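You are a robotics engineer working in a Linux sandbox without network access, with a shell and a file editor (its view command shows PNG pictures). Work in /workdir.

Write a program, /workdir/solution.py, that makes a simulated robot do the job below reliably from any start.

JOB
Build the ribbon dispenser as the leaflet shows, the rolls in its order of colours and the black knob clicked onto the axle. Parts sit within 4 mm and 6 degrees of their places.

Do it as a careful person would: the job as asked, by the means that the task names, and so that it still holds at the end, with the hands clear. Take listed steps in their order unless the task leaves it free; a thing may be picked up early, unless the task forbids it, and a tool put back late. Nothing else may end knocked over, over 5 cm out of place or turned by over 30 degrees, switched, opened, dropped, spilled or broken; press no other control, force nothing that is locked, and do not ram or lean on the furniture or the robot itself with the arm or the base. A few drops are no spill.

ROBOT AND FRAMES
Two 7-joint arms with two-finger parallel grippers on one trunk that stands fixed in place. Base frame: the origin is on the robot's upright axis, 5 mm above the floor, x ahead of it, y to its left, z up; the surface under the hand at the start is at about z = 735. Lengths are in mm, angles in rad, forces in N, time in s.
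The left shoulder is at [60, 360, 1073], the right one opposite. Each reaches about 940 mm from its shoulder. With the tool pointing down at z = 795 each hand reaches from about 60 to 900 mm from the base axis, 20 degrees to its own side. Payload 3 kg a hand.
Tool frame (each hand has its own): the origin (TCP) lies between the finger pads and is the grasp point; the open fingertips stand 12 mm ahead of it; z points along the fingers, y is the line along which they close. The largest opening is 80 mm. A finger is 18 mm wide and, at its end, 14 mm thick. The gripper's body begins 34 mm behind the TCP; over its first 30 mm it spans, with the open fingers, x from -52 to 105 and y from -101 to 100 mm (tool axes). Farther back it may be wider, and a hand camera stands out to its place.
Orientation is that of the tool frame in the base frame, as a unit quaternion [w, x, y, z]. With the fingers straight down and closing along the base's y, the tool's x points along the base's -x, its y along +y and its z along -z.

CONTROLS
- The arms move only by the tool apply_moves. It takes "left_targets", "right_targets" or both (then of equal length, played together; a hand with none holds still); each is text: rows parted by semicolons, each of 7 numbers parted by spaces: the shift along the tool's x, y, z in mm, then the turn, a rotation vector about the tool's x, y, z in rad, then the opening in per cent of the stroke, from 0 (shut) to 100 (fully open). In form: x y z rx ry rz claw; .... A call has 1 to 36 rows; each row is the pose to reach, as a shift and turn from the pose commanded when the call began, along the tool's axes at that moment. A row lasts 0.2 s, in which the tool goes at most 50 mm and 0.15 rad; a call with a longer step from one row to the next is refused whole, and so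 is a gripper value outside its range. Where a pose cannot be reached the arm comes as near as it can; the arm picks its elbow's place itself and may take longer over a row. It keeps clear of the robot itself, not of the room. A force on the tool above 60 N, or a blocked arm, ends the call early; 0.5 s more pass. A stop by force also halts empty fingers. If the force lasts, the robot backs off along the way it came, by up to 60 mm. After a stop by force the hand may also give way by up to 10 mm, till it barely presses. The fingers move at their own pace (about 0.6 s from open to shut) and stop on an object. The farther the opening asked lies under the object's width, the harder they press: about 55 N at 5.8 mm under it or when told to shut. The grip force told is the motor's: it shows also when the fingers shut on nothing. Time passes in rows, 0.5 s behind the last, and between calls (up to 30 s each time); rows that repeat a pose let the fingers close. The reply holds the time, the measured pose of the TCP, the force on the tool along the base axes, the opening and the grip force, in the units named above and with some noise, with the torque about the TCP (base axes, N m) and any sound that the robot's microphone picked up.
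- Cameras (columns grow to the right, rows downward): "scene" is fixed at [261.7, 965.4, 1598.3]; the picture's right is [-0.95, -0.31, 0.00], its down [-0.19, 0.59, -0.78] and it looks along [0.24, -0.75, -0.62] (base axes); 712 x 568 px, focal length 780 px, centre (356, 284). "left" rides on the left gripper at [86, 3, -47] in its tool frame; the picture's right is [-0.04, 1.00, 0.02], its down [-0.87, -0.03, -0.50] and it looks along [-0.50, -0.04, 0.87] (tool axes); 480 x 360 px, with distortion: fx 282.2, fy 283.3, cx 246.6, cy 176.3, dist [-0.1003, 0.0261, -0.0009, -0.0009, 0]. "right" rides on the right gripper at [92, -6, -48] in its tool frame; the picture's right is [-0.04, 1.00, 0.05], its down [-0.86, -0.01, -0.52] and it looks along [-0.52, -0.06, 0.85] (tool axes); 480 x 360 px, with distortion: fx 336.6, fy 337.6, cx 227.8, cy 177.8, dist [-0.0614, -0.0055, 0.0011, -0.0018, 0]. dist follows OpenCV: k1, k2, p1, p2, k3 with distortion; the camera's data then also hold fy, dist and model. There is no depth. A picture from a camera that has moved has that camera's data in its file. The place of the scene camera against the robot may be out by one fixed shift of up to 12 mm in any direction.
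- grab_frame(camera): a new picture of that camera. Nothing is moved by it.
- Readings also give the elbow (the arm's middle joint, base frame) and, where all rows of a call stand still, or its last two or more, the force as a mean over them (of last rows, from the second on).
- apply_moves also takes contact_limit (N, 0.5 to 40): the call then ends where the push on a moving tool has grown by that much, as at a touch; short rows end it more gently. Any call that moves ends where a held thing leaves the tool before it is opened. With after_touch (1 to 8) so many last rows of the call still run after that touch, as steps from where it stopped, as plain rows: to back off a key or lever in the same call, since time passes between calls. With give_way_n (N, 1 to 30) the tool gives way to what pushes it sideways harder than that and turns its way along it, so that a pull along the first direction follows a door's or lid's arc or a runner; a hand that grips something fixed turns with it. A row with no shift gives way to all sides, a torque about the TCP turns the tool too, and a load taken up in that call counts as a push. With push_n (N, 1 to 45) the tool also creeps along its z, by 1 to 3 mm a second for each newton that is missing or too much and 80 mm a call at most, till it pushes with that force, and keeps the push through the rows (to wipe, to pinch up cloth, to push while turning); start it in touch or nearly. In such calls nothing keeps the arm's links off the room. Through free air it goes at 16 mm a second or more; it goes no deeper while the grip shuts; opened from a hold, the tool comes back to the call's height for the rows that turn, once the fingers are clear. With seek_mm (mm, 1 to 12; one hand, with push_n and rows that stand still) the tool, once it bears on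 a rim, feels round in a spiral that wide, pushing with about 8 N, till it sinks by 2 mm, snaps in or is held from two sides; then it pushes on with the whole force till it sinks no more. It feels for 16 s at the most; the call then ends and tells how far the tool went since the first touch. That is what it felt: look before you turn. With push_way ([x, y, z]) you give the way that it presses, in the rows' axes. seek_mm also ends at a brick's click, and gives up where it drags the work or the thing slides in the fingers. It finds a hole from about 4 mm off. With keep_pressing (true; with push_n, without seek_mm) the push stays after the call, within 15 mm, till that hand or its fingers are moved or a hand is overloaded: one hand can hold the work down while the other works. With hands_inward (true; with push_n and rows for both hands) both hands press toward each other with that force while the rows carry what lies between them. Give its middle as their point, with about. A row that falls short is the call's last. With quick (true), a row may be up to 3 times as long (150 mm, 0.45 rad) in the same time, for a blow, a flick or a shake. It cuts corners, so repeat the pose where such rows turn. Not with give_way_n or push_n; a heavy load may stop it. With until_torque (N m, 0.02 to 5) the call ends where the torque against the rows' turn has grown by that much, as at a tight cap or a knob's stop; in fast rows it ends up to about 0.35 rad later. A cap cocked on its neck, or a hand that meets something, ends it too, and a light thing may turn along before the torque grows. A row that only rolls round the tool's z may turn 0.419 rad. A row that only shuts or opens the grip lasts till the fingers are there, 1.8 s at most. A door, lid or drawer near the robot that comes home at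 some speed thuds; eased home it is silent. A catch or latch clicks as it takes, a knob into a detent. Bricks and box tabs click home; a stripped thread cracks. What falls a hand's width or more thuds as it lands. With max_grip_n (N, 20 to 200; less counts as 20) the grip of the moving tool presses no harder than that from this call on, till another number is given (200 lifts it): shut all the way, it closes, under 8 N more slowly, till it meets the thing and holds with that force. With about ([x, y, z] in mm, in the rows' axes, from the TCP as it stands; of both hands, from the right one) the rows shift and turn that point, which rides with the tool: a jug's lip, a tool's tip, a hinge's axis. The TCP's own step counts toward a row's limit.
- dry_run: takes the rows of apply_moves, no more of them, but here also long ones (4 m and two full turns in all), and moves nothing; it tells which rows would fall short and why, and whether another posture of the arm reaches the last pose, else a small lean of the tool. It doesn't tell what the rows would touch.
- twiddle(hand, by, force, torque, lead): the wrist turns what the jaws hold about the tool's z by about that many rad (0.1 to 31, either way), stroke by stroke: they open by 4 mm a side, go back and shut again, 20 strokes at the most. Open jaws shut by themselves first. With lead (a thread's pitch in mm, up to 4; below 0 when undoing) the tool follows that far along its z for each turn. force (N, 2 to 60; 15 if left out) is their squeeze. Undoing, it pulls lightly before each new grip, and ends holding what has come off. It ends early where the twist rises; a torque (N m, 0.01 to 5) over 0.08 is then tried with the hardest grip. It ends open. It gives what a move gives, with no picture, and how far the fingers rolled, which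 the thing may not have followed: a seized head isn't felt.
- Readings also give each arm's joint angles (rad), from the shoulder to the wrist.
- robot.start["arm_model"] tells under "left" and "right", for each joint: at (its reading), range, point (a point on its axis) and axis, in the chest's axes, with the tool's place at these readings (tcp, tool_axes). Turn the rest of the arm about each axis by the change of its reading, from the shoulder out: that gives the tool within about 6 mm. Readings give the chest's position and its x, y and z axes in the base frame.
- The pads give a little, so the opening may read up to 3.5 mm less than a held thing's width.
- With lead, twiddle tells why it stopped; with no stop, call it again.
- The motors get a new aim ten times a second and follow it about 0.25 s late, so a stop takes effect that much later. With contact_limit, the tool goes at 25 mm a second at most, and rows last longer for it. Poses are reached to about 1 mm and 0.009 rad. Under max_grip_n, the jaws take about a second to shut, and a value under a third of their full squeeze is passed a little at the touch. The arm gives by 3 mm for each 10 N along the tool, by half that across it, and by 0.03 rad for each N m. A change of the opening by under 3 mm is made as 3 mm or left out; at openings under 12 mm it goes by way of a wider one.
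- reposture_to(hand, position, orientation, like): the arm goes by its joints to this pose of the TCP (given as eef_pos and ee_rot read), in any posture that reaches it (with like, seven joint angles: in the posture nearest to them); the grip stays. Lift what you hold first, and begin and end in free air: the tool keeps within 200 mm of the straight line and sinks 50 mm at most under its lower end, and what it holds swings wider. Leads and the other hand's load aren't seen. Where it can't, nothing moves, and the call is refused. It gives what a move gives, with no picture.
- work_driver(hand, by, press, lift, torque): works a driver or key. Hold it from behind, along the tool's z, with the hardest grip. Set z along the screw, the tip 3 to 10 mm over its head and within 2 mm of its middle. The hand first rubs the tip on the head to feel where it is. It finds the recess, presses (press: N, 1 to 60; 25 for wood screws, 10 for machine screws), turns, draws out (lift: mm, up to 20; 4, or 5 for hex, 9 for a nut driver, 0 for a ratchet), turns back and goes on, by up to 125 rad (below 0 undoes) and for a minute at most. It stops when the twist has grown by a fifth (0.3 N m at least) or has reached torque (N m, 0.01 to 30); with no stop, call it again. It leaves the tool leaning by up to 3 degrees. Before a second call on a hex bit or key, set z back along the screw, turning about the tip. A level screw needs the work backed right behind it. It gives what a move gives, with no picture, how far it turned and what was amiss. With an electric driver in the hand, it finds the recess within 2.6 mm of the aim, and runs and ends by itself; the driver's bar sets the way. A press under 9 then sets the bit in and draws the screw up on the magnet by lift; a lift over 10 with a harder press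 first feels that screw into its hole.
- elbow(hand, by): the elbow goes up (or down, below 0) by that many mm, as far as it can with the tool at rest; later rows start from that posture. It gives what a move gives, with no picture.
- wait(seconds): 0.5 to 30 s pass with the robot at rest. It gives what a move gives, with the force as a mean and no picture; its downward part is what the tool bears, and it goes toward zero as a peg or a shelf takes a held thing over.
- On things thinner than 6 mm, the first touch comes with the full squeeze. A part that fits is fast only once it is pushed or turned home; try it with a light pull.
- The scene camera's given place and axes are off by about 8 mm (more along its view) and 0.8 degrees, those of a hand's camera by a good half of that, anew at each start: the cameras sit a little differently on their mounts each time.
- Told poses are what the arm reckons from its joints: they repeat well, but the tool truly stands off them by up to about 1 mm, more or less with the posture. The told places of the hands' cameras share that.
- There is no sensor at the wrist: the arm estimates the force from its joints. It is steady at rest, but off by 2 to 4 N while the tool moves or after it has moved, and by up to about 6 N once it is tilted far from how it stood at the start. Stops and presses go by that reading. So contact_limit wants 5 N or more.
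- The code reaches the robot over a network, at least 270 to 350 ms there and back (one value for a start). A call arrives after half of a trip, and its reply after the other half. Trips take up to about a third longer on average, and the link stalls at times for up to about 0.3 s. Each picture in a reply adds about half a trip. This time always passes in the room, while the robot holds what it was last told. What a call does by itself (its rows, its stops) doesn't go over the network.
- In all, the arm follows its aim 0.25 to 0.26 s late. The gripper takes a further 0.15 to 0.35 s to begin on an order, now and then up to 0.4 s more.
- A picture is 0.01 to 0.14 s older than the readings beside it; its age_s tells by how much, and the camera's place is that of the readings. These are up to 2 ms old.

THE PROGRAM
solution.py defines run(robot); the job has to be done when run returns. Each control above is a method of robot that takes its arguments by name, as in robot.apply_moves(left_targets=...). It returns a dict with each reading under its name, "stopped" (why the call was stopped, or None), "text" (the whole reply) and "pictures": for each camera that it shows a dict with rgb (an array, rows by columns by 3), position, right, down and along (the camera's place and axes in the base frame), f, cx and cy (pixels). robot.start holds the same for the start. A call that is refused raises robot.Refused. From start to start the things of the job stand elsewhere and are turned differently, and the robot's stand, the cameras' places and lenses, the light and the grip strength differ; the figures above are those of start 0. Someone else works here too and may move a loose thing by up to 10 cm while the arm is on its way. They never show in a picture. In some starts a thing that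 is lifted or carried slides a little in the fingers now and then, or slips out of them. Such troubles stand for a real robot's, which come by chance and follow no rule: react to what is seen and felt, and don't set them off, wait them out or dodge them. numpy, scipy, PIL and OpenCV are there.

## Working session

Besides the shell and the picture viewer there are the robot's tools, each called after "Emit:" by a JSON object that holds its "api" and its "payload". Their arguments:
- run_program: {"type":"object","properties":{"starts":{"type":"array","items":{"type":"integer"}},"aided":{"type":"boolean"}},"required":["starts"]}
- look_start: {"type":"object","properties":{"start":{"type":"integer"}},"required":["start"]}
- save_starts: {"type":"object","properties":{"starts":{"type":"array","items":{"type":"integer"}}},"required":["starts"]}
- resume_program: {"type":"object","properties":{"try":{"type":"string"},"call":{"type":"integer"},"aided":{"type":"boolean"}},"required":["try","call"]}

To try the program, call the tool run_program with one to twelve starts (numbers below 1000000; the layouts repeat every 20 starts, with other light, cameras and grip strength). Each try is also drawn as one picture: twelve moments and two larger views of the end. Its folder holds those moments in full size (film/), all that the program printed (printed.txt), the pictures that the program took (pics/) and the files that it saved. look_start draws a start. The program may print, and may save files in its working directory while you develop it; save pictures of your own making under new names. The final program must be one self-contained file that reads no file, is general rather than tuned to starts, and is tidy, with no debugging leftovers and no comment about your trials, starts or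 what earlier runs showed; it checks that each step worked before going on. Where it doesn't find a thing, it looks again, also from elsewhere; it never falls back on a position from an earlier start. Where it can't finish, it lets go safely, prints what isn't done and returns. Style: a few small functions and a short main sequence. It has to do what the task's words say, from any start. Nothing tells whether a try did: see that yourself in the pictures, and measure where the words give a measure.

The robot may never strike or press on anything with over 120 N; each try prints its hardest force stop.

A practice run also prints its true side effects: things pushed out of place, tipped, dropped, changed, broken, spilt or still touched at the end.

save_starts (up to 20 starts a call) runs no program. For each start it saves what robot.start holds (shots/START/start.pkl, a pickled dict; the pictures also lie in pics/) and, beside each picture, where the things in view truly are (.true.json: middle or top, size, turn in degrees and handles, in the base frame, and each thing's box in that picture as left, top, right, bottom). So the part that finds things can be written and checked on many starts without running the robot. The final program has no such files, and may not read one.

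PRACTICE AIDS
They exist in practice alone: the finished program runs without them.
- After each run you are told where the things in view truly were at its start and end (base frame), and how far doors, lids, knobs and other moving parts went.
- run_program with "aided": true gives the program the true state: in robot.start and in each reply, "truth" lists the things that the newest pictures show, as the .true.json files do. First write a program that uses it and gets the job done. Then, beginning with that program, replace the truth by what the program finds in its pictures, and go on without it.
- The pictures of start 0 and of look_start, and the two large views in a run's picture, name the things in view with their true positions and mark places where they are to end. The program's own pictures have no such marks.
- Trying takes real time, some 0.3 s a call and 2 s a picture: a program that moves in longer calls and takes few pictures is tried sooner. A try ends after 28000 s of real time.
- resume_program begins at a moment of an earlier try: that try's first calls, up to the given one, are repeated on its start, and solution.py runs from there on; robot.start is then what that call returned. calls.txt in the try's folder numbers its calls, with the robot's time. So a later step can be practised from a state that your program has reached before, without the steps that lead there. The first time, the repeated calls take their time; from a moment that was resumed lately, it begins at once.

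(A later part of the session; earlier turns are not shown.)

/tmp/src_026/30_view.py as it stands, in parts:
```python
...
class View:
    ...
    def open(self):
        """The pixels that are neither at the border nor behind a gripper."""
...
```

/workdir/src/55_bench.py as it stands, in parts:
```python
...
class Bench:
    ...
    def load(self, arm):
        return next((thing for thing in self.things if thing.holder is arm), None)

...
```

```bash
cd /workdir && cat src/35_fit.py src/60_survey.py
```

```text
# ---------------------------------------------------------------- fitting shapes to pictures

# A leeway's columns are the shifts and turns, in a body's own axes, by which it may be off.
LOOSE = np.diag([10, 10, 10, 0.2, 0.2, 0.2])
LEVEL = np.diag([10, 10, 10, 1e-4, 1e-4, 0.2])
GROUNDED = np.diag([10, 10, 1e-3, 1e-4, 1e-4, 0.2])
MOUNT_ERROR = np.diag([4, 4, 7, 0.01, 0.01, 0.01])
SWAY = np.diag([0.3, 0.3, 0.3, 0.001, 0.001, 0.001])


def likeness(shape, poses, views, level, count):
    """How well a shape matches the views at each of many poses, from 0 to 1."""
    edges, patches, materials = shape.samples(count), np.float32(shape.spots[:, :6]), shape.spots[:, 6].astype(int)
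    kinds = np.float32(materials[:, None] == np.unique(materials))
    sums, colours = np.zeros((2, len(poses))), np.zeros((2, len(poses), kinds.shape[1]))
    for view in views:
        shown = np.flatnonzero(view.shows(poses[:, :3, 3]))
        for some in np.array_split(shown, len(shown) * count // 60000 + 1):
            local = np.float32(inv(view.pose) @ poses[some])
            axes, origin = np.ascontiguousarray(local[:, :3, :3].transpose(0, 2, 1)), local[:, None, :3, 3]
            eye = -(axes * origin).sum(2)
            points, facing = outline(edges, eye)
            points, along = points @ axes + origin, edges[:, 3:6] @ axes
            direction = direction_of(along[..., :2] * points[..., 2:] - points[..., :2] * along[..., 2:])
            at = view.index(view.lens(points))
            seen = facing & view.usable[at]
            fresh = np.float32(seen & ~view.explained[(direction, *at)])
            sums[:, some] += (view.edge_maps[level][(direction, *at)] * fresh).sum(1), (seen + fresh).sum(1) / 2
            at = view.index(view.lens(patches[:, :3] @ axes + origin))
            slant = eye @ patches[:, 3:].T - 0.3 * np.outer(np.linalg.norm(eye, axis=1), patches[:, 3:].any(1))
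            seen = (slant >= 0) & view.usable[at]
            colours[:, some] += (view.materials[(materials, *at)] * seen) @ kinds, seen @ kinds
    coloured = colours[0].sum(1) / (colours[1].sum(1) + 0.1 * len(patches))
    none_lacking = ramp((colours[0] + 1) / (colours[1] + 1), 0.1, 0.5).min(1)
    return sums[0] / (sums[1] + 0.2 * count) * coloured * none_lacking


def search(shape, seeds, views, leeway, ground):
    """The few poses, near any of the seeds and on the ground if one is given, at which a shape matches best."""
    random = np.random.default_rng(0)
    extent = np.ptp(shape.corners, axis=0)
    poses, scores = seeds, likeness(shape, seeds, views, 0, 40)
    for step, (keep, size) in enumerate(((400, 1), (150, 0.7), (60, 0.5), (30, 0.3), (15, 0.2), (8, 0.1))):
        parents = distinct(poses, scores, keep, extent.max())
        poses = np.repeat(parents, 5000 // (1 + step) // len(parents), axis=0)
        noise = random.normal(0, [0.6, 0.6, 0.6, 0.4, 0.4, 0.4], (len(poses), 6)) @ leeway.T
        noise *= size * random.uniform(0.2, 1.5, (len(poses), 1))
        noise[::5, 0] *= max(1, extent[0] / 35)
        if ground:
            noise[::2, 3:] = poses[::2, 2, :3] * noise[::2, 5:]
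            poses[::7, :2, :3] *= -1
        poses[:, :3, 3] += np.einsum("nij,nj->ni", poses[:, :3, :3], noise[:, :3])
        poses[:, :3, :3] = poses[:, :3, :3] @ Rotation.from_rotvec(noise[:, 3:]).as_matrix()
        poses = np.concatenate([parents, poses])
        poses[:, 2, 3] -= ground.misfit(poses, shape, 2 + 10 * size) if ground else 0
        scores = likeness(shape, poses, views, int(step > 1), 90 + 40 * step)
    return distinct(poses, scores, 4, extent.max())


def distinct(poses, scores, count, extent):
    """The best poses, leaving out those next to a better one and not taking too many from one place."""
    best = np.argsort(-scores)[:count * 20 + 2000]
    poses, scores, kept = poses[best], scores[best] + 1e-9, []
    while len(kept) < count and scores.any():
        kept.append(poses[np.argmax(scores)])
        turned, apart = np.linalg.norm(poses[:, :3, ::3] - kept[-1][:3, ::3], axis=1).T
        scores = scores * ((apart > 6) | (turned * extent > 12)) * np.exp(-1.2 / count * (apart < 25 + extent / 2))
    return np.array(kept)


def sight(body, view, others, reach):
    """A body's visible edge points in a view: where, their pull per mm, their miss in pixels, their weight."""
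    points, edges = view.visible(body, others)
    off_the_ground = (points[:, 2] > body.corners[:, 2].min() + 1.2) | (edges[:, 13] != WOOD) | body.held
    points, edges = points[off_the_ground], edges[off_the_ground]
    if not len(points):
        return points, points, np.zeros(0), np.zeros(0)
    pixels = view.project(points)
    per_mm = np.stack([view.project(points + 0.01 * axis) - pixels for axis in (X, Y, Z)], axis=2) / 0.01
    along = np.einsum("nij,nj->ni", per_mm, edges[:, 3:6] @ body.pose[:3, :3].T)
    outward = unit(along)[:, ::-1] * [1, -1]
    inside = view.project(carry(body.pose, edges[:, :3] - 0.5 * (edges[:, 6:9] + edges[:, 9:12])))
    outward *= np.where(((pixels - inside) * outward).sum(1, keepdims=True) < 0, -1, 1)
    miss, weight = view.find_edges(pixels, unit(along), outward, edges[:, 13], reach)
    return points, np.einsum("ni,nij->nj", outward, per_mm), miss, weight


def leverage(pose, points, pull):
    """How the points' pixels follow a small shift and turn of a frame, in its own axes."""
    return np.c_[pull @ pose[:3, :3], np.cross(points - pose[:3, 3], pull) @ pose[:3, :3]]


def fit(leeways, views, others=(), reaches=(6, 4, 3, 2, 2), calibrate=False):
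    """Move bodies, each within its leeway, until their edges lie on those in the views.

    Each view may sway a little. To calibrate, the cameras' errors and the bodies' size are found as
    well; the factor by which the size changed is returned.
    """
    cameras = list({view.camera: None for view in views}) if calibrate else []
    slots = {item: slice(6 * i, 6 * i + 6) for i, item in enumerate([*leeways, *views, *cameras])}
    state = np.concatenate([np.zeros(6 * len(leeways)), *[v.sway for v in views], *[c.error for c in cameras], [0]])
    starts = {body: (body.pose, body.shape) for body in leeways}
    spread = block_diag(*leeways.values(), *[SWAY] * len(views), *[MOUNT_ERROR] * len(cameras), 0.05)
    prior = inv(spread @ spread.T)
    for reach in reaches:
        sightings = []
        for view, body in itertools.product(views, leeways):
            points, pull, miss, weight = sight(body, view, {*others, *leeways} - {body}, reach)
            row = np.zeros((len(points), len(state)))
            row[:, slots[body]] = leverage(body.pose, points, pull)
            row[:, slots[view]] = -leverage(view.pose, points, pull)
            if calibrate:
                row[:, slots[view.camera]] = row[:, slots[view]]
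                row[:, -1] = (pull * (points - body.pose[:3, 3])).sum(1)
            sightings.append((row, miss, weight))
        state = state + robust_step(*map(np.concatenate, zip(*sightings)), prior, state, reach)
        for body, (pose, shape) in starts.items():
            body.pose, body.shape = pose @ twist(state[slots[body]]), shape.scaled(1 + state[-1])
        for view in views:
            view.sway = state[slots[view]]
        for camera in cameras:
            camera.error = state[slots[camera]]
    for body in leeways:
        body.support = support(body, views, {*others, *leeways} - {body})
    for view in views:
        view.sway = np.zeros(6)
    return 1 + state[-1]


def robust_step(rows, miss, weight, prior, state, reach):
    """A least-squares step that gives little heed to edges which lie far off the rest."""
    step = np.zeros(len(state))
    for scale in np.linspace(0.8, 0.3, 6) * reach:
        heed = weight / (1 + ((miss - rows @ step) / scale) ** 2) ** 2
        step = np.linalg.solve(rows.T @ (rows * heed[:, None]) + prior, rows.T @ (heed * miss) - prior @ state)
    return step


def support(body, views, others):
    """The share of a body's visible edges that the views bear out."""
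    _, pull, miss, weight = (np.concatenate(column) for column in zip(*[sight(body, v, others, 2.5) for v in views]))
    near = np.abs(miss) < np.maximum(1, 0.5 * np.linalg.norm(pull, axis=1))
    return np.sum(near * np.minimum(2 * weight, 1)) / (len(miss) + 5) / body.shape.clarity


def locate(body, seeds, views, leeway, others=(), ground=None):
    """Put a body at the pose, near any of the seeds, that the views bear out best; a long one is also tried shifted."""
    def trial(pose):
        body.pose = pose
        fit({body: leeway}, views, others, (4, 3, 2, 2))
        possible = not (ground and ground.misfit(body.pose[None], body.shape, 3.5)[0])
        return body.pose, body.support, likeness(body.shape, body.pose[None], views, 1, 300)[0] * possible

    def best(*trials):
        return max(trials, key=lambda tried: tried[1] * tried[2])

    found = best(*map(trial, search(body.shape, seeds, views, leeway, ground)))
    if np.ptp(body.shape.corners[:, 0]) > 100:
        shifted = found[0] @ np.array([shift(x) for x in range(-45, 46) if abs(x) > 2])
        found = best(found, *map(trial, distinct(shifted, likeness(body.shape, shifted, views, 1, 400), 2, 0)))
    body.pose, body.support, body.score = found


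def calibrate(body, views):
    """Find the cameras' errors from many views of one body; returns the body's change of size."""
    for view in views:
        alone = Body(body.shape)
        locate(alone, body.pose[None], [copy.copy(view)], LEVEL)
        if gap(alone.pose, body.pose)[1] < 10:
            view.sway = between(view.pose, body.pose @ inv(alone.pose) @ view.pose)
    return fit({body: LEVEL}, views, reaches=(4, 4, 3, 3, 2, 2), calibrate=True)


# ---------------------------------------------------------------- finding things

OVERVIEWS = ((450, 365, 1100, 5), (640, 365, 1060, 10), (640, 110, 1060, 10), (560, 60, 1060, -25), (450, 110, 1100, 5))
FAR_OFF, GIVING_WAY = 1000, 0.6
LIKELY, CERTAIN = 0.82, 1.06
PRINTED_ROLLS = np.linspace([(26.5, 208.5, 0), (26.5, 77.5, 0)], [(70.8, 198.7, 0), (71, 66.5, 0)], 6)


def sweep(bench, aside=0):
    """Pictures of the whole table from high above."""
    views = []
    bench.park(*bench.arms)
    for arm in bench.arms:
        for x, y, z, lean in () if bench.load(arm) else OVERVIEWS:
            arm.go(shift(x - aside / 2, y * arm.sign, z) @ aimed(arm.sign * aside * (y - 200) / 600, lean))
            views.append(bench.picture(arm))
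        bench.park(arm)
    return views


def find(bench, body, views, radius, rests=(SAME,), heights=(0, 6, 6, 12)):
    """Search the views for a body within a radius of where it was thought to be; true if the match is sound."""
    count, random = int(np.clip(0.7 * radius ** 2 * len(rests), 3000, 150000)), np.random.default_rng(0)
    ground = Relief([] if isinstance(body, Base) else bench.besides(body), bench.table + min(heights))
    before, seeds = body.pose, np.array(rests)[random.integers(len(rests), size=count)]
    seeds[:, :3, :3] = Rotation.from_rotvec(random.uniform(0, 2 * np.pi, (count, 1)) * Z).as_matrix() @ seeds[:, :3, :3]
    seeds[:, :2, 3] = before[:2, 3] + random.uniform(-radius, radius, (count, 2))
    seeds[:, 2, 3] = bench.table + random.choice(heights, count) - (seeds[:, 2, :3] @ body.shape.corners.T).min(1)
    seeds[:, 2, 3] -= ground.misfit(seeds, body.shape, 11)
    seeds[0] = before
    for view in views:
        view.explain(bench.besides(body))
    locate(body, seeds, views, body.leeway, bench.things, ground)
    sound = body.support + body.score > LIKELY and body.support * body.score > 0.14
    log("find", body, sound, radius, views)
    if not sound:
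        body.pose = before
    elif body not in bench.things:
        bench.things.append(body)
    return sound


def find_fixture(bench, body, views, heights=(0,)):
    """Find one of the large things, looking again from elsewhere if need be."""
    for aside in (0, 60, 120):
        if find(bench, body, sweep(bench, aside) if aside else views, 300 + aside, heights=heights):
            return body
    raise Trouble(f"the {body.name} was not found")


def find_walls(bench, views):
    """Find the table's edge on each side, well beyond the things on it; a wall is taken to stand there."""
    corners = np.vstack([thing.corners for thing in bench.things if thing is not bench.leaflet])
    for arm in bench.arms:
        lines = [shift(700, y * arm.sign, bench.table) @ turn(Z, angle)
                 for y in range(FAR_OFF, 480, -3) for angle in np.linspace(-12, 12, 49)]
        lines = [line for line in lines if (arm.sign * carry(inv(line), corners)[:, 1]).max() < -140] or lines[:1]
        points, sums = np.array([carry(line, np.c_[-200:301:10] * X) for line in lines]), np.zeros((2, len(lines)))
        for view in views:
            pixels = view.project(points)
            at = view.index(pixels)
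            edge = view.edge_maps[1][(direction_of(np.gradient(pixels, axis=1)), *at)]
            sums += (edge * view.usable[at]).sum(1), view.usable[at].sum(1)
        arm.wall = lines[np.argmax(np.maximum(sums[0] / (sums[1] + 15), 0.4))]
        log("wall", arm.wall[1, 3], heading(arm.wall[:, 0]), (sums[0] / (sums[1] + 15)).max())


def measure_base(bench, views):
    """Find the base and the leaflet; the base tells the table's height, the kit's size and the cameras' errors."""
    scale = 0.96
    rough = find_fixture(bench, Fixture("base", base_shape().scaled(scale), MIDDLE), views, range(-15, 25))
    bench.table, centre = rough.pose[2, 3], rough.pose[:3, 3]
    bench.leaflet = Fixture("leaflet", leaflet_shape(), MIDDLE + 300 * X)
    find_fixture(bench, bench.leaflet, views[3::5], (-12, -6, 0, 6))
    find_walls(bench, views)
    views = [view for view in views if view.shows(centre)]
    for arm in bench.arms:
        views += bench.look_around(arm, centre, (-90, -30, 30, 90), 170, slant=42)
        views += bench.look_around(arm, centre, (80, 0, -80), 170, slant=15)
    scale *= calibrate(rough, views)
    if rough.support < 0.7:
        raise Trouble("the pictures of the base do not agree")
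    with contextlib.suppress(Trouble):
        rough.pose = shift(z=feel_height(bench, rough.pose @ shift(0, -44 * scale, FLOOR_Z * scale))) @ rough.pose
        scale *= fit({rough: GROUNDED}, views, reaches=(4, 3, 3, 2, 2), calibrate=True)
    fit({rough: np.diag(NUDGED)}, bench.look_around(bench.nearest(centre), centre, (0,), 170))
    log("after feel", rough)
    if rough.support < 0.6:
        raise Trouble("the base was moved while it was measured")
    bench.base = bench.things[0] = Base(scale)
    bench.base.pose, bench.table, bench.scale = rough.pose, rough.pose[2, 3], scale


def feel_height(bench, spot):
    """How much higher than it was seen a level spot lies, from a light touch of the shut fingers."""
    arm = bench.nearest(spot[:3, 3])
    tool = min((spot @ shift(z=FINGERTIP) @ aimed(yaw) for yaw in (-90, 90)), key=arm.strain)
    bench.park(arm.other)
    hover(bench, arm, tool)
    rises = []
    for limit in (6, 7, 9):
        arm.opening = 0
        arm.move(shift(z=8) @ tool, stride=0.4, contact_limit=TOUCH)
        touched = not arm.move(shift(z=-8) @ tool, stride=0.03, contact_limit=limit)
        rise = arm.pose[2, 3] - tool[2, 3] - GIVING_WAY
        arm.move(bench.above(tool))
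        arm.opening = STROKE
        log("felt", rise)
        if touched and (abs(rise) < 3.5 or any(abs(rise - earlier) < 0.6 for earlier in rises)):
            return rise
        rises.append(rise)
    raise Trouble("the base was not felt where it was seen")


def survey(bench):
    """Find the things on the table; returns the parts in the order in which the leaflet adds them."""
    bench.things, bench.table = [], MIDDLE[2]
    for arm in bench.arms:
        arm.camera.error, arm.missed = np.zeros(6), []
    views = sweep(bench)
    measure_base(bench, views)
    scale = bench.scale
    bench.boards = [find_fixture(bench, Fixture("board", shape.scaled(scale), MIDDLE + 300 * side * Y), views)
                    for shape, side in ((roll_board_shape(), 1), (parts_board_shape(), -1))]
    find_walls(bench, views)
    rolls = [Roll(scale, colour, pocket) for pocket, colour in enumerate(read_leaflet(bench, views))]
    cheeks, rest = [Cheek(scale, end) for end in BOTH], [Axle(scale), Knob(scale), Rail(scale)]
    for board, parts in zip(bench.boards, (rolls, rest[::-1] + cheeks)):
        find_on_board(bench, board, parts, views)
    return cheeks + rolls[::-1] + rest


def find_on_board(bench, board, parts, views):
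    centre = board.pose[:3, 3]
    views = [view for view in views if view.shows(centre)][:2]
    for yaws in ((-60, 0, 60), (-110, -30, 30, 110)):
        missing = [part for part in parts if part not in bench.things]
        close = bench.look_around(bench.nearest(centre), centre, yaws, 290) if missing else []
        for part in missing:
            part.holder, part.offset = board, SAME
            if find(bench, part, close + views, 230, part.rests[:1]):
                part.settle(bench.relief(part))


def read_leaflet(bench, views):
    """The colours of the rolls from left to right, once two close pictures agree on them."""
    fit({bench.leaflet: LOOSE}, views)
    orders = []
    for arm, slant in itertools.chain(zip(bench.arms, (0, 0)), zip(bench.arms, (0.4, -0.4))):
        sheet = bench.leaflet.pose @ SHEET
        bench.park(arm.other)
        view = bench.look(arm, carry(sheet, (50, 160, 0)), [slant * sheet[:3, 0] - sheet[:3, 2]], 270)
        orders.append(printed_order(view, sheet))
        if orders.count(orders[-1]) > 1:
            return orders[-1]
    raise Trouble("the leaflet's order of colours could not be read")


def printed_order(view, sheet):
    readings = []
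    for du, dv in itertools.product(range(-3, 4), (-2, 0, 2)):
        pixels = np.float32(view.project(carry(sheet @ shift(du, dv), PRINTED_ROLLS)))
        hue = cv2.cvtColor(cv2.remap(view.image, pixels, None, cv2.INTER_LINEAR), cv2.COLOR_RGB2HSV)[..., 0]
        misfit = np.transpose([np.minimum(hue_match(hue, name), 60).sum(1) for name in HUES])
        pockets, colours = linear_sum_assignment(misfit)
        readings.append((misfit[pockets, colours].sum(), list(colours)))
    return min(readings)[1]
```

```bash
cd /workdir && cat src/40_parts.py; cat dev/rv.py; cat dev/res.py; cat dev/debug.py; ls runs/052_start203/pics | tail -5
```

```text
# ---------------------------------------------------------------- parts and how they can be held

PLAY = 13.0
SPINS = [turn(X, angle) for angle in range(0, 360, 15)]
HALF_TURN = turn(Z, 180)
LEANS = (-90, -60, -45, -30, -15, 0, 15, 30, 45, 60, 90)


@functools.lru_cache(maxsize=None)
def hand_points(width):
    """Points on the gripper as it closes on a thing of this width; the corners come first."""
    wide, shut = hand_shape(width + PLAY), hand_shape(width)
    lattice = np.mgrid[-52.5:111:4.5, -103.5:104:4.5, -59.2:12:4.5].reshape(3, -1).T
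    skin = lattice[np.abs(wide.depth(lattice) - 2.25) < 2.25]
    return np.float32(np.vstack([wide.corners, wide.edges[::3, :3], shut.edges[shut.edges[:, 2] > 9, :3], skin]))


def grasps(width, points, yaws, leans):
    """Tool poses in a part's frame, with the width to close on and a cost that prefers the first points."""
    return [(shift(*point) @ aimed(yaw, lean), width, 0.7 * rank)
            for (rank, point), yaw, lean in itertools.product(enumerate(points), yaws, leans)]


class Fixture(Body):
    """One of the large things that stand level on the table."""

    rests, leeway, round = (SAME,), LEVEL, False

    def __init__(self, name, shape, guess):
        super().__init__(shape, shift(*guess))
        self.name = name


class Part(Body):
    """A part of the kit.

    rests: the ways it can lie, the usual one first
    leanings: the ways it may be propped against something after a fall
    twins: the turns that leave it looking the same
    landmark: the point of it that shows best
    tipping: how far it may be tilted when it is let go
    seat: its pose in the dispenser
    way_in, lead: along which direction of the dispenser it is put in, and from how far off
    entry, asides: the poses, against the seat, through which it gets there, and how they are varied if it does not
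    caught: so near the end of its way it is past every rim
    snug: it has little play in its seat
    watched: along which directions the other hand looks at it when it is held
    """

    rests, leanings, leeway, twins, landmark, tipping = (SAME,), (), LOOSE, (SAME,), np.zeros(3), 0
    way_in, lead, caught, snug, watched, needs_snap = -Z, 0, 5.5, True, [(X, -X)], False

    def __init__(self, name, shape, scale, holds, seat=(0, 0, 0)):
        super().__init__(shape.scaled(scale))
        self.name, self.seat, self.lead = name, shift(*np.multiply(seat, scale)), self.lead * scale
        self.entry = [shift(*(-short * self.way_in)) for short in (self.lead, -1)]
        self.asides = [SAME] + [shift(*carry(turn(self.way_in, 60 * k), 1.8 * Y)) for k in (0, 2, 4, 3, 5, 1)]
        self.width, self.stays, self.move, self.done = 0, (), None, False
        self.points, self.round = np.float32(self.shape.edges[:, :3]), len(self.twins) >= len(SPINS)
        holds = [(frame(pose[:3, :3], scale * pose[:3, 3]), round(scale * width), cost) for pose, width, cost in holds]
        self.grasps = [g for g in holds if self.shape.depth(carry(g[0], hand_points(g[1] + 4))).max() < -1]

    def settle(self, relief):
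        """Take out a tilt that is too small to tell, the meaningless spin of a round part, and any sinking in."""
        axes = self.pose[:3, :3]
        upright = axes[:, np.argmax(np.abs(axes[2]))]
        tilt = np.cross(upright, Z) * np.sign(upright[2])
        if np.ptp(np.cross(tilt, self.corners)[:, 2]) < 4:
            axes = Rotation.from_rotvec(tilt).as_matrix() @ axes
        if self.round and abs(axes[2, 0]) < 0.99:
            level = unit(np.cross(Z, axes[:, 0]))
            axes = np.c_[axes[:, 0], level, np.cross(axes[:, 0], level)]
        pose = frame(axes, self.pose[:3, 3])
        self.pose = shift(z=np.clip(-relief.lean.gaps(pose[None], self.points).min(), 0, 2)) @ pose


class Base(Part):
    leeway, watched = LEVEL, [(Y, -Y)]

    def __init__(self, scale):
        holds = grasps(59.8, [(0, 0, z) for z in (24.5, 26, 28)], (0, 180), range(-30, 31, 15))
        super().__init__("base", base_shape(), scale, holds)


class Cheek(Part):
    """It is laid askew against the end divider, dipped in with one corner, pushed to the slot's end, set upright."""

    rests, twins, lead = (SAME, turn(Y, 90), turn(X, 90)), (SAME, HALF_TURN), 23
    leanings = [turn(Y, tilt) @ turn(X, spin) for tilt in (25, 45, 65) for spin in (0, 90, 180, 270)]

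    def __init__(self, scale, end):
        holds = (grasps(9.8, [(0, 0, 22), (0, -14, 24), (0, 14, 24), (0, -20, 28), (0, 20, 28)], (-90, 90), LEANS)
                 + grasps(55.8, [(0, 0, 22), (-11.5, 0, 20), (11.5, 0, 20)], (0, 180), LEANS))
        seat = (end * SLOT_X, 0, FLOOR_Z + CHEEK_HEIGHT / 2)
        super().__init__("left cheek" if end < 0 else "right cheek", cheek_shape(), scale, holds, seat)
        corner = shift(0, 27.9 * scale, -36 * scale)
        steps = ((0.7, -2.5, 23, 6, 0.75), (0.7, -2.5, 17, 6, 0.75),
                 (-1.7, -2.5, 14.5, 6, 0.75), (-1.7, -2.5, 8.5, 6, 0.75),
                 (-1.3, 1.6, 8.5, 6, -0.2), (-1.3, 1.6, 7.5, 0, -0.2), (-1.1, 1, -1, 0, -0.2))
        self.entry = [shift(end * x, y, z * scale) @ turn(Z, -end * skew) @ corner @ turn(X, -tilt) @ inv(corner)
                      for x, y, z, tilt, skew in steps]
        self.asides = [turn(Z, end * skew) for skew in (0, -0.4, 0.4, -0.8, 0.8)]


class Roll(Part):
    rests, twins, tipping, lead = (SAME, turn(Y, 90)), SPINS + [HALF_TURN @ spin for spin in SPINS], 8, 30
    leanings, snug = (turn(Y, 30), turn(Y, 60)), False

    def __init__(self, scale, colour, pocket):
        leans = (-90, -65, -43, -35, -25, -17, -10, 0, 10, 17, 25, 35, 43, 65, 90)
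        holds = grasps(50, [(0, 0, 4), (0, 0, 7), (-6, 0, 4), (6, 0, 4)], [0], leans)
        seat = ((pocket - 2.5) * PITCH, 0, AXLE_Z)
        super().__init__(list(HUES)[colour] + " roll", roll_shape(colour), scale, holds, seat)


class Axle(Part):
    twins, way_in, lead, watched, landmark = SPINS, -X, 206, [(Y, -Y), (-Z,)], 95 * X
    leanings = turn(Y, 20), turn(Y, -20)

    def __init__(self, scale):
        holds = (grasps(22, [(98, 0, z) for z in (0, 2, 4, 6)], (0, 180), (-25, -12, 0, 15, 25, 40))
                 + grasps(8, [(x, 0, z) for z in (3, 6, 8) for x in (10, 40, 70, -20)], (0, 180), (-20, 0, 20)))
        super().__init__("axle", axle_shape(), scale, holds, (0.7, 0, AXLE_Z))
        self.asides = [SAME, shift(z=2.5)]


class Knob(Part):
    rests, twins, tipping, way_in, lead = (turn(Y, 90), SAME, turn(Y, -90)), SPINS, 17, X, 22
    watched, needs_snap = [(-X - Y, -X + Y)], True

    def __init__(self, scale):
        points = [(-4, 0, 3), (-4, 0, 5), (-7.5, 0, 0), (-7.5, 0, 4.5), (7.5, 0, 3)]
        holds = grasps(22, points, (0, 180), (-75, -60, -52, -42, -25, 0, 25, 35, 45, 65, 90))
        super().__init__("knob", knob_shape(), scale, holds, (-100.2, 0, AXLE_Z))


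class Rail(Part):
    rests, twins, lead = (SAME, turn(X, 90)), (SAME, HALF_TURN, turn(X, 180), turn(Y, 180)), 20
    leanings, watched, caught = [turn(Y, 20) @ rest for rest in rests], [(Y, -Y)], 8

    def __init__(self, scale):
        points = [(x, 0, z) for z in (3, 6, 9, 11.5, 13.5) for x in sorted(range(-90, 91, 15), key=abs)]
        holds = grasps(21.8, points, [0], (0, -20, 20))
        super().__init__("rail", rail_shape(), scale, holds, (0, 0, FLOOR_Z + CHEEK_HEIGHT + 5.9))


exec(open('/workdir/dev/common.py').read())
import json
class R0: start=pickle.load(open('/workdir/shots/0/start.pkl','rb'))
_d=open('/workdir/dev/debug.py').read(); exec(_d[_d.index('def restore'):_d.index('_run0 = run')]); exec(_d[_d.index('def desc'):_d.index('def log')])
def log(*a): print(*map(fmt,a))
class Run:
    def __init__(s,name,call=None):
        s.dir=f'/workdir/runs/{name}'; s.ck,s.shots=pickle.load(open(s.dir+'/ck.pkl','rb'))[:2]
        s.files=[f for f in sorted(glob.glob(s.dir+'/pics/*.png'),key=lambda f:int(f.split('/')[-1].split('_')[0])) if '/000_' not in f]
        s.at(call or min(s.ck))
    def at(s,call):
        s.b=Bench(R0); s.parts=restore(s.b,s.ck[max([k for k in s.ck if k<=call] or [min(s.ck)])]); return s.b
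    def views(s,a,b=None):
        out=[]
        for (c,side,hs,*_),f in zip(s.shots,s.files):
            if a<=c<=(b or a):
                assert side in f
                pic=json.load(open(f[:-4]+'.json')); pic['rgb']=cv2.imread(f)[...,::-1]
                v=View(pic,getattr(s.b,side).camera,[Body(hand_shape(round(w),3),p) for p,w in (hs[::-1] if side=='right' else hs)]); v.rgb,v.call,v.side,v.hs=pic['rgb'],c,side,hs; out.append(v)
        return out
def crop(v,bodies,others,half=30,sc=6,at=None):
    im=draw(v,bodies,sc,others)[::-1,::-1]; raw=draw(v,[],sc)[::-1,::-1]
    c=(v.project(bodies[0].pose[:3,3] if at is None else at)*sc).astype(int); h=half*sc
    cut=lambda m: cv2.getRectSubPix(np.ascontiguousarray(m),(2*h,2*h),(float(c[0]),float(c[1])))[::-1,::-1]
    g=lambda m: np.uint8(255*(m/255.)**0.6)
    return g(cut(im))
exec(_d[_d.index('def truth_error'):_d.index('def overlay')]); DBG=dict(truth=[])
def moment(r,call):
    st=[s for s in r.shots if s[0]<=call][-1]; r.b=b=Bench(R0); r.parts=restore(b,st[4]); DBG['truth']=st[3]
    for a,(p,w) in zip(b.arms,st[2]): a.pose,a.width=p,w
    return b,r.parts
# res.py rundir call : build a solution that restores the state at that checkpoint
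import sys,pickle,base64,os
ck=pickle.load(open(f'/workdir/runs/{sys.argv[1]}/ck.pkl','rb'))[0]; st=ck[int(sys.argv[2])]
open('/tmp/res_tail.py','w').write(f'''
import base64
_ST = pickle.loads(base64.b64decode({base64.b64encode(pickle.dumps(st))!r}))
def survey(bench):
    bench.parts = restore(bench, _ST)
    return bench.parts
DBG["calls"] = {sys.argv[2]}
_run = run
def run(robot):
    robot.start["pictures"] = {{s: dict(right=X, down=Y, along=Z, position=X) for s in ("left", "right")}}
    _run(robot)
''')
os.system('/workdir/dev/mk.sh '+' '.join(sys.argv[3:4])+' /tmp/res_tail.py')


# ================= development hooks
import pickle, time, os, sys, json
np.set_printoptions(precision=2, suppress=True, linewidth=250)
DBG = dict(calls=0, truth=[], n=0, shots=[], bench=None, clock=0)
def desc(a, T):
    yaw = heading(T[:3, 1]) - 90; l = turn(Z, -yaw) @ T
    return f"{a.side[0]}({T[0,3]:.0f},{T[1,3]:.0f},{T[2,3]:.0f} y{yaw:.0f} l{np.degrees(np.arctan2(l[2,0],-l[0,0])):.0f} d{np.linalg.norm(a.wrist(T)[0]-a.shoulder):.0f} r{a.wrist(T)[2]:.0f})"
def fmt(v):
    if isinstance(v, Move): return f"w{v.width} {desc(v.arm,v.start)}>{desc(v.arm,v.end)}" + (" via" if v.lies is not None else "")
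    if isinstance(v, Body): return f"{v.name} s{v.support:.2f}" + (f" e{truth_error(v)}" if DBG["truth"] and isinstance(v, Part) else "")
    if isinstance(v, np.ndarray) and v.shape == (6,): return str(np.r_[v[:3], np.degrees(v[3:])].round(1))
    if isinstance(v, (float, np.floating)): return "%.2f" % v
    if isinstance(v, tuple): return "(" + " ".join(map(fmt, v)) + ")"
    return str(v)
def log(*a):
    if isinstance(a[-1], list) and isinstance(a[-1][0], View):
        b, views, a = a[1], a[-1], a[:-1]
        if a[0] == "find": a += (b.score, b.pose[:3, 3].round(1), b.pose[:3, 0])
        if a[0] != "find" or not a[2] or a[3] not in (230, 300): overlay(a[0] + " " + b.name, [b], [v for v in views if v.shows(b.pose[:3, 3])] or views, DBG["bench"].things)
    with open("log.txt", "a") as f: f.write(f"[{DBG['calls']} {DBG['clock']:.0f}s] " + " ".join(map(fmt, a)) + "\n")
class Spy:
    def __init__(self, robot): self.r = robot; self.start = robot.start; self.Refused = robot.Refused
    def __getattr__(self, name):
        f = getattr(self.r, name)
        def call(**k):
            DBG["calls"] += 1
            try: r = f(**k)
            except self.Refused as e: log("   REFUSED", name, str(e)[:150]); raise
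            DBG["clock"] = r.get("clock", DBG["clock"])
            if name == "grab_frame":
                DBG["truth"] = r.get("truth", []); b = DBG["bench"]
                DBG["shots"].append((DBG["calls"], k["camera"], [(a.pose, a.width) for a in b.arms], DBG["truth"], state(b) if hasattr(b, "parts") else None))
            elif name == "dry_run":
                if "every row" not in r["text"]: log("   dry:", r["text"][:260].replace("\n", " "))
            else:
                if DBG["bench"].right.room(r.get("right_elbow", [0, 0, 0])) < 160: log("   ELBOW", name, DBG["bench"].right.room(r["right_elbow"]), r["right_elbow"], r["right_eef_pos"], r["right_joint angles"])
                extra = [l for l in r["text"].split("\n") if not l.startswith(("left_", "right_", "clock", "chest", "left joints", "right joints"))]
                if r["stopped"] or "reach" in r["text"] or any(w in r["text"].lower() for w in ("leant", "click", "thud", "heard", "microphone")) or "push_n" in k: log("   move:", {x: y for x, y in k.items() if "targets" not in x and x != "push_way"}, " | ".join(extra).replace("the commanded pose now lies on the row's line, as far along as the tool got", "").replace("the force on the tool changed by as much as was asked", "touch").replace("the commanded pose is now the measured one", "=measured")[:420], *[s[0] + str(np.r_[r[s + "_wrist_force"], r[s + "_ft_torque"]]) + str(np.round(r[s + "_eef_pos"])) for s in ("left", "right") if s + "_targets" in k or "push_n" in k])
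            return r
        return call
_init = Bench.__init__
def _binit(self, robot): _init(self, Spy(robot)); DBG["bench"] = self
Bench.__init__ = _binit
def truth_error(p):
    ts = [t for t in DBG["truth"] if p.name.split()[-1] in t["name"]]
    c = p.corners; own = (p.shape.corners.max(0) + p.shape.corners.min(0)) / 2
    return min((carry(p.pose, own) - t["centre"] for t in ts), key=np.linalg.norm).round(1) if ts else None
def overlay(tag, bodies, views, others):
    ims = []
    for v in views[:4]:
        im = cv2.resize(np.uint8(np.clip(v.image[..., ::-1] * 190, 0, 255)), None, fx=1.6, fy=1.6, interpolation=cv2.INTER_CUBIC)
        for b in bodies:
            P, _, m, w = sight(b, v, {*bodies, *others} - {b}, 2)
            if len(P):
                for p, e, w1 in zip(v.project(P), m, w): cv2.circle(im, tuple((((p + .5) * 1.6 - .5) * 8).astype(int)), 5, (255, 0, 0) if w1 < .3 else (0, 255, 0) if abs(e) < .8 else (0, 0, 255), -1, cv2.LINE_AA, 3)
        ims.append(im[::-1, ::-1])
    if len(ims) == 3: ims.append(ims[0] * 0)
    DBG["n"] += 1
    if ims: cv2.imwrite(f"f{DBG['calls']:03d}_{tag.replace(' ','_')}.jpg", np.vstack([np.hstack(ims[i:i + 2]) for i in range(0, len(ims), 2)]), [cv2.IMWRITE_JPEG_QUALITY, 80])
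_follow = follow
def follow(bench, body, views):
    r = _follow(bench, body, views)
    if isinstance(body, Part): overlay("follow " + body.name, [body], views, bench.things)
    return r
_survey = survey
def survey(bench):
    bench.parts = _survey(bench); return bench.parts
def state(bench):
    parts = bench.parts
    def who(h): return None if h is None else bench.boards.index(h) if h in bench.boards else getattr(h, "side", "base")
    return dict(table=bench.table, scale=parts[0].lead / type(parts[0]).lead, order=[list(HUES).index(p.name.split()[0]) for p in parts[2:8]], rev=True, walls=[a.wall for a in bench.arms],
              flags=[(p.done, p.needs_snap) for p in [bench.base, *parts]], known=[p in bench.things for p in parts],
              arms=[(a.aim, a.opening, a.camera.error, np.median(a.camera.greys, axis=0), a.camera.mount) for a in bench.arms],
              things=[(t.offset, who(t.holder), getattr(t, "width", 0)) for t in [bench.base, bench.leaflet, *bench.boards, *parts]])
def checkpoint(bench):
    bench.robot.wait(seconds=0.5)
    DBG.setdefault("ck", {})[DBG["calls"]] = state(bench); import resource; log("checkpoint", resource.getrusage(0).ru_maxrss >> 10)

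def restore(bench, st):
    s = st["scale"]; bench.table = st["table"]
    for a, (aim, op, err, grey, mount) in zip(bench.arms, st["arms"]): a.aim, a.opening, a.camera.error, a.camera.greys, a.camera.mount = aim, op, err, [grey] * 20, mount
    bench.base, bench.leaflet, bench.boards = Base(s), Fixture("leaflet", leaflet_shape(), X), [Fixture("board", roll_board_shape().scaled(s), X), Fixture("board", parts_board_shape().scaled(s), X)]
    bench.scale = s
    parts = [Cheek(s, -1), Cheek(s, 1), *[Roll(s, c, 5 - i if st.get("rev") else i) for i, c in enumerate(st["order"])], Axle(s), Knob(s), Rail(s)]
    bench.things = [bench.base, bench.leaflet, *bench.boards, *parts]
    for t, (off, who, w) in zip(bench.things, st["things"]): t.offset, t.holder, t.width = off, bench.boards[who] if isinstance(who, int) else who and getattr(bench, who), w
    for p, f in zip([bench.base, *parts], st.get("flags", ())): p.done, p.needs_snap = f
    for a, o in zip(bench.arms, st.get("walls", ())): a.wall = o
    for p, k in zip(parts, st.get("known", ())):
        if not k: bench.things.remove(p)
    return parts

_run0 = run
def run(robot):
    try: _run0(robot)
    except Exception:
        import traceback; log("CRASH", traceback.format_exc()[-700:]); print("CRASH", traceback.format_exc()[-200:])
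    pickle.dump((DBG.get("ck"), DBG["shots"]), open("ck.pkl", "wb")); import resource; log("cpu", time.process_time(), "rss", resource.getrusage(0).ru_maxrss >> 10)
988_right.png
991_right.json
991_right.png
996_right.json
996_right.png
```

```bash
cd /workdir && cat runs/052_start203/pics/996_right.json; echo; python3 - <<'E'
import glob,json,numpy as np
calls=[l.split() for l in open('runs/052_start203/calls.txt')]
gf=[c for c in calls if c[3]=='grab_frame']
fs=sorted(glob.glob('runs/052_start203/pics/*.json'),key=lambda f:int(f.split('/')[-1].split('_')[0]))
fs=[f for f in fs if '/000_' not in f]
print(len(gf),len(fs))
out=[]
for c,f in zip(gf,fs):
    if 1750<float(c[1])<2400:
        j=json.load(open(f)); p=np.array(j['position']);a=np.array(j['along']); q=p+a*(750-p[2])/a[2]
        out.append(f"{c[0]} {c[1]} {f.split('/')[-1][:-5]} {p.round().astype(int)} -> {q[:2].round().astype(int)}")
print('\n'.join(out))
E
```

```text
{"position": [307.1, -213.1, 976.8], "right": [0.4744, 0.8788, 0.0513], "down": [0.8739, -0.4772, 0.0929], "along": [0.1061, 0.0008, -0.9943], "f": 295.3, "cx": 232.2, "cy": 181.4, "fy": 294.7, "dist": [-0.0837, 0.0188, 0.0008, 0.0003, 0], "model": "radial", "age_s": 0.025}
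546 546
862 1765.5 924_left [ 348  353 1156] -> [595 386]
864 1767.9 926_left [ 544  354 1122] -> [729 380]
866 1770.6 928_left [ 544  121 1123] -> [728  94]
868 1773.1 930_left [ 443   79 1067] -> [1018  -24]
870 1775.4 932_left [ 348  121 1155] -> [598  86]
874 1781.9 936_right [ 344 -347 1160] -> [ 585 -362]
876 1784.2 938_right [ 539 -348 1127] -> [ 720 -356]
878 1786.9 940_right [ 538 -116 1127] -> [713 -75]
880 1789.5 943_right [ 435  -74 1067] -> [981  48]
882 1791.8 945_right [ 342 -116 1159] -> [579 -66]
887 1809.7 950_right [ 333 -150 1010] -> [ 502 -227]
890 1813.2 953_right [ 332 -261 1009] -> [ 506 -196]
893 1817.3 956_right [ 482 -352 1009] -> [ 464 -168]
897 1829.8 960_left [ 334  339 1155] -> [571 417]
899 1832.1 962_left [ 528  340 1123] -> [706 398]
901 1834.8 964_left [ 526  128 1123] -> [707  82]
903 1837.3 966_left [ 428   93 1066] -> [982 -96]
905 1839.6 968_left [ 331  129 1155] -> [575  71]
909 1846.2 972_right [ 330 -332 1160] -> [ 563 -390]
911 1848.6 974_right [ 525 -334 1127] -> [ 700 -374]
913 1851.3 976_right [ 520 -124 1127] -> [691 -66]
915 1853.8 978_right [ 420  -91 1066] -> [940 112]
917 1856.1 980_right [ 324 -125 1159] -> [555 -54]
922 1871.1 985_right [ 328 -136 1009] -> [ 497 -212]
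925 1874.6 988_right [ 326 -246 1009] -> [ 499 -180]
928 1878.7 991_right [ 477 -337 1010] -> [ 459 -155]
932 1890.4 996_right [ 307 -213  977] -> [ 331 -213]
936 1898.5 1000_right [ 479 -285  875] -> [ 259 -174]
939 1901.9 1003_right [ 467 -190  913] -> [ 270 -205]
942 1906.5 1006_right [ 451 -152  907] -> [ 273 -214]
948 1923.1 1012_right [ 268 -242  948] -> [ 285 -210]
957 1938.2 1021_left [651 101 912] -> [615 -14]
960 1942.3 1024_left [545  62 911] -> [646  -2]
963 1946.2 1027_left [540 -30 911] -> [646  25]
967 1956.3 1031_left [ 367  368 1155] -> [617 358]
969 1959.4 1033_left [ 561  368 1123] -> [749 359]
971 1962.9 1035_left [ 561  113 1122] -> [749 104]
973 1965.2 1037_left [ 460   64 1066] -> [1045   47]
975 1967.3 1039_left [ 367  114 1156] -> [616 102]
979 1973.8 1043_right [ 361 -363 1160] -> [ 600 -335]
981 1976.1 1045_right [ 556 -363 1127] -> [ 736 -339]
983 1978.8 1047_right [ 556 -108 1127] -> [736 -83]
985 1981.3 1049_right [ 453  -58 1067] -> [1007  -22]
987 1983.4 1051_right [ 361 -109 1160] -> [601 -80]
992 1992.4 1057_right [ 306 -212  977] -> [ 331 -213]
996 2000.3 1061_right [ 480 -284  875] -> [ 258 -176]
999 2003.8 1064_right [ 467 -189  914] -> [ 270 -204]
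1003 2013.2 1068_right [ 256 -252 1038] -> [ 340 -184]
1007 2019.7 1072_right [ 496 -290  964] -> [ 265 -179]
1010 2023.2 1075_right [ 468 -435  934] -> [ 264 -130]
1015 2037.9 1080_left [ 349  352 1156] -> [596 387]
1017 2040.3 1082_left [ 543  353 1123] -> [728 377]
1019 2043.8 1084_left [ 543  121 1123] -> [728  94]
1021 2047.0 1086_left [ 443   78 1066] -> [1021  -25]
1023 2049.3 1088_left [ 349  121 1156] -> [596  85]
1027 2055.6 1092_right [ 344 -347 1160] -> [ 583 -363]
1029 2058.1 1094_right [ 539 -348 1127] -> [ 719 -356]
1031 2060.9 1096_right [ 537 -116 1127] -> [712 -75]
1033 2063.4 1098_right [ 436  -74 1067] -> [975  45]
1035 2065.7 1100_right [ 342 -117 1160] -> [578 -66]
1040 2079.2 1105_right [ 337 -179 1010] -> [ 505 -254]
1043 2083.2 1108_right [ 353 -323 1009] -> [ 502 -215]
1046 2086.8 1111_right [ 485 -380 1010] -> [ 467 -197]
1050 2099.8 1116_left [ 334  338 1155] -> [569 416]
1052 2102.8 1118_left [ 528  340 1123] -> [706 398]
1054 2106.3 1120_left [ 527  130 1123] -> [708  84]
1056 2109.6 1122_left [ 428   93 1066] -> [985 -99]
1058 2111.9 1124_left [ 332  129 1156] -> [574  71]
1062 2118.5 1128_right [ 330 -331 1160] -> [ 563 -389]
1064 2120.9 1130_right [ 525 -333 1127] -> [ 701 -373]
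1066 2123.6 1132_right [ 520 -124 1127] -> [690 -66]
1068 2126.1 1134_right [ 420  -90 1067] -> [936 110]
1070 2128.5 1136_right [ 325 -125 1160] -> [555 -52]
1075 2144.7 1141_right [ 334 -149 1009] -> [ 502 -225]
1078 2148.2 1144_right [ 332 -260 1009] -> [ 506 -195]
1081 2152.3 1147_right [ 483 -350 1010] -> [ 465 -168]
1085 2165.0 1151_right [ 387 -124  934] -> [ 145 -399]
1089 2171.6 1155_right [ 412 -519  934] -> [ 139 -279]
1092 2175.0 1158_right [ 303 -621 1064] -> [ 178 -264]
1096 2183.3 1162_right [ 502 -317  868] -> [  48 -342]
1099 2187.6 1165_right [ 386 -124  934] -> [ 143 -401]
1103 2194.1 1169_right [ 413 -519  934] -> [ 139 -278]
1106 2197.6 1172_right [ 303 -620 1064] -> [ 179 -264]
1110 2206.2 1176_right [ 435 -256  912] -> [ 129 -359]
1120 2216.1 1187_right [ 210 -355 1137] -> [ 241 -323]
1124 2223.0 1191_right [ 412 -520  934] -> [ 139 -279]
1129 2238.1 1196_left [ 350  353 1155] -> [595 387]
1131 2241.1 1198_left [ 543  354 1123] -> [730 380]
1133 2244.6 1200_left [ 544  122 1123] -> [729  96]
1135 2247.9 1202_left [ 444   78 1067] -> [1016  -25]
1137 2250.3 1204_left [ 348  121 1156] -> [596  85]
1141 2256.4 1208_right [ 343 -346 1160] -> [ 583 -364]
1143 2258.8 1210_right [ 539 -348 1126] -> [ 719 -357]
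1145 2262.2 1212_right [ 538 -117 1128] -> [714 -76]
1147 2265.7 1214_right [ 435  -75 1067] -> [980  47]
1149 2268.0 1216_right [ 342 -116 1160] -> [579 -66]
1154 2282.6 1221_right [ 378 -229 1009] -> [ 485 -379]
1158 2288.6 1225_right [ 373 -458 1009] -> [ 489 -316]
1161 2291.9 1228_right [ 479 -489 1009] -> [ 461 -304]
1166 2305.9 1233_left [ 334  338 1156] -> [571 419]
1168 2309.0 1235_left [ 528  341 1123] -> [706 398]
1170 2312.4 1237_left [ 526  129 1123] -> [708  83]
1172 2314.9 1239_left [ 428   94 1067] -> [987 -97]
1174 2318.0 1241_left [ 332  130 1155] -> [574  70]
1178 2325.2 1246_right [ 330 -332 1160] -> [ 562 -390]
1180 2327.5 1248_right [ 525 -334 1127] -> [ 701 -374]
1182 2330.2 1250_right [ 520 -124 1127] -> [689 -66]
1184 2332.8 1252_right [ 420  -90 1067] -> [941 110]
1186 2335.1 1254_right [ 325 -126 1160] -> [554 -52]
1191 2349.9 1259_right [ 329 -129 1009] -> [ 497 -206]
1194 2353.4 1262_right [ 327 -240 1009] -> [ 499 -174]
1197 2357.5 1265_right [ 477 -331 1009] -> [ 460 -149]
1201 2370.1 1269_right [ 440 -394  914] -> [ 480 -503]
1204 2374.0 1272_right [ 384 -465  914] -> [ 498 -484]
1207 2378.3 1275_right [ 436 -560  914] -> [ 484 -455]
1210 2384.5 1278_right [ 368 -490  935] -> [ 499 -478]
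1215 2396.1 1283_right [ 375 -482  916] -> [ 484 -465]
```

```bash
cd /workdir && cat > dev/ls_pics.py <<'E'
import glob,json,numpy as np,sys,cv2
d,t0,t1=sys.argv[1],float(sys.argv[2]),float(sys.argv[3])
calls=[l.split() for l in open(f'/workdir/runs/{d}/calls.txt')]
gf=[c for c in calls if c[3]=='grab_frame']
fs=sorted(glob.glob(f'/workdir/runs/{d}/pics/*.json'),key=lambda f:int(f.split('/')[-1].split('_')[0]))
fs=[f for f in fs if '/000_' not in f]
ims=[]
for c,f in zip(gf,fs):
    if t0<float(c[1])<t1:
        j=json.load(open(f)); p=np.array(j['position']);a=np.array(j['along']); q=p+a*(750-p[2])/a[2]
        if len(sys.argv)>4: print(f"{c[0]} {c[1]} {f.split('/')[-1][:-5]} {p.round().astype(int)} -> {q[:2].round().astype(int)}")
        im=np.ascontiguousarray(cv2.resize(cv2.imread(f[:-5]+'.png'),(256,192),interpolation=cv2.INTER_AREA)[::-1,::-1])
        cv2.putText(im,f"{f.split('/')[-1][:-5]} {c[1]}",(3,14),0,0.45,(0,255,255),1); ims.append(im)
while len(ims)%6: ims.append(ims[0]*0)
cv2.imwrite('/tmp/s.png',np.vstack([np.hstack(ims[i:i+6]) for i in range(0,len(ims),6)])); print(len(ims))
E
python3 dev/ls_pics.py 052_start203 1680 1820
```

```text
24
```

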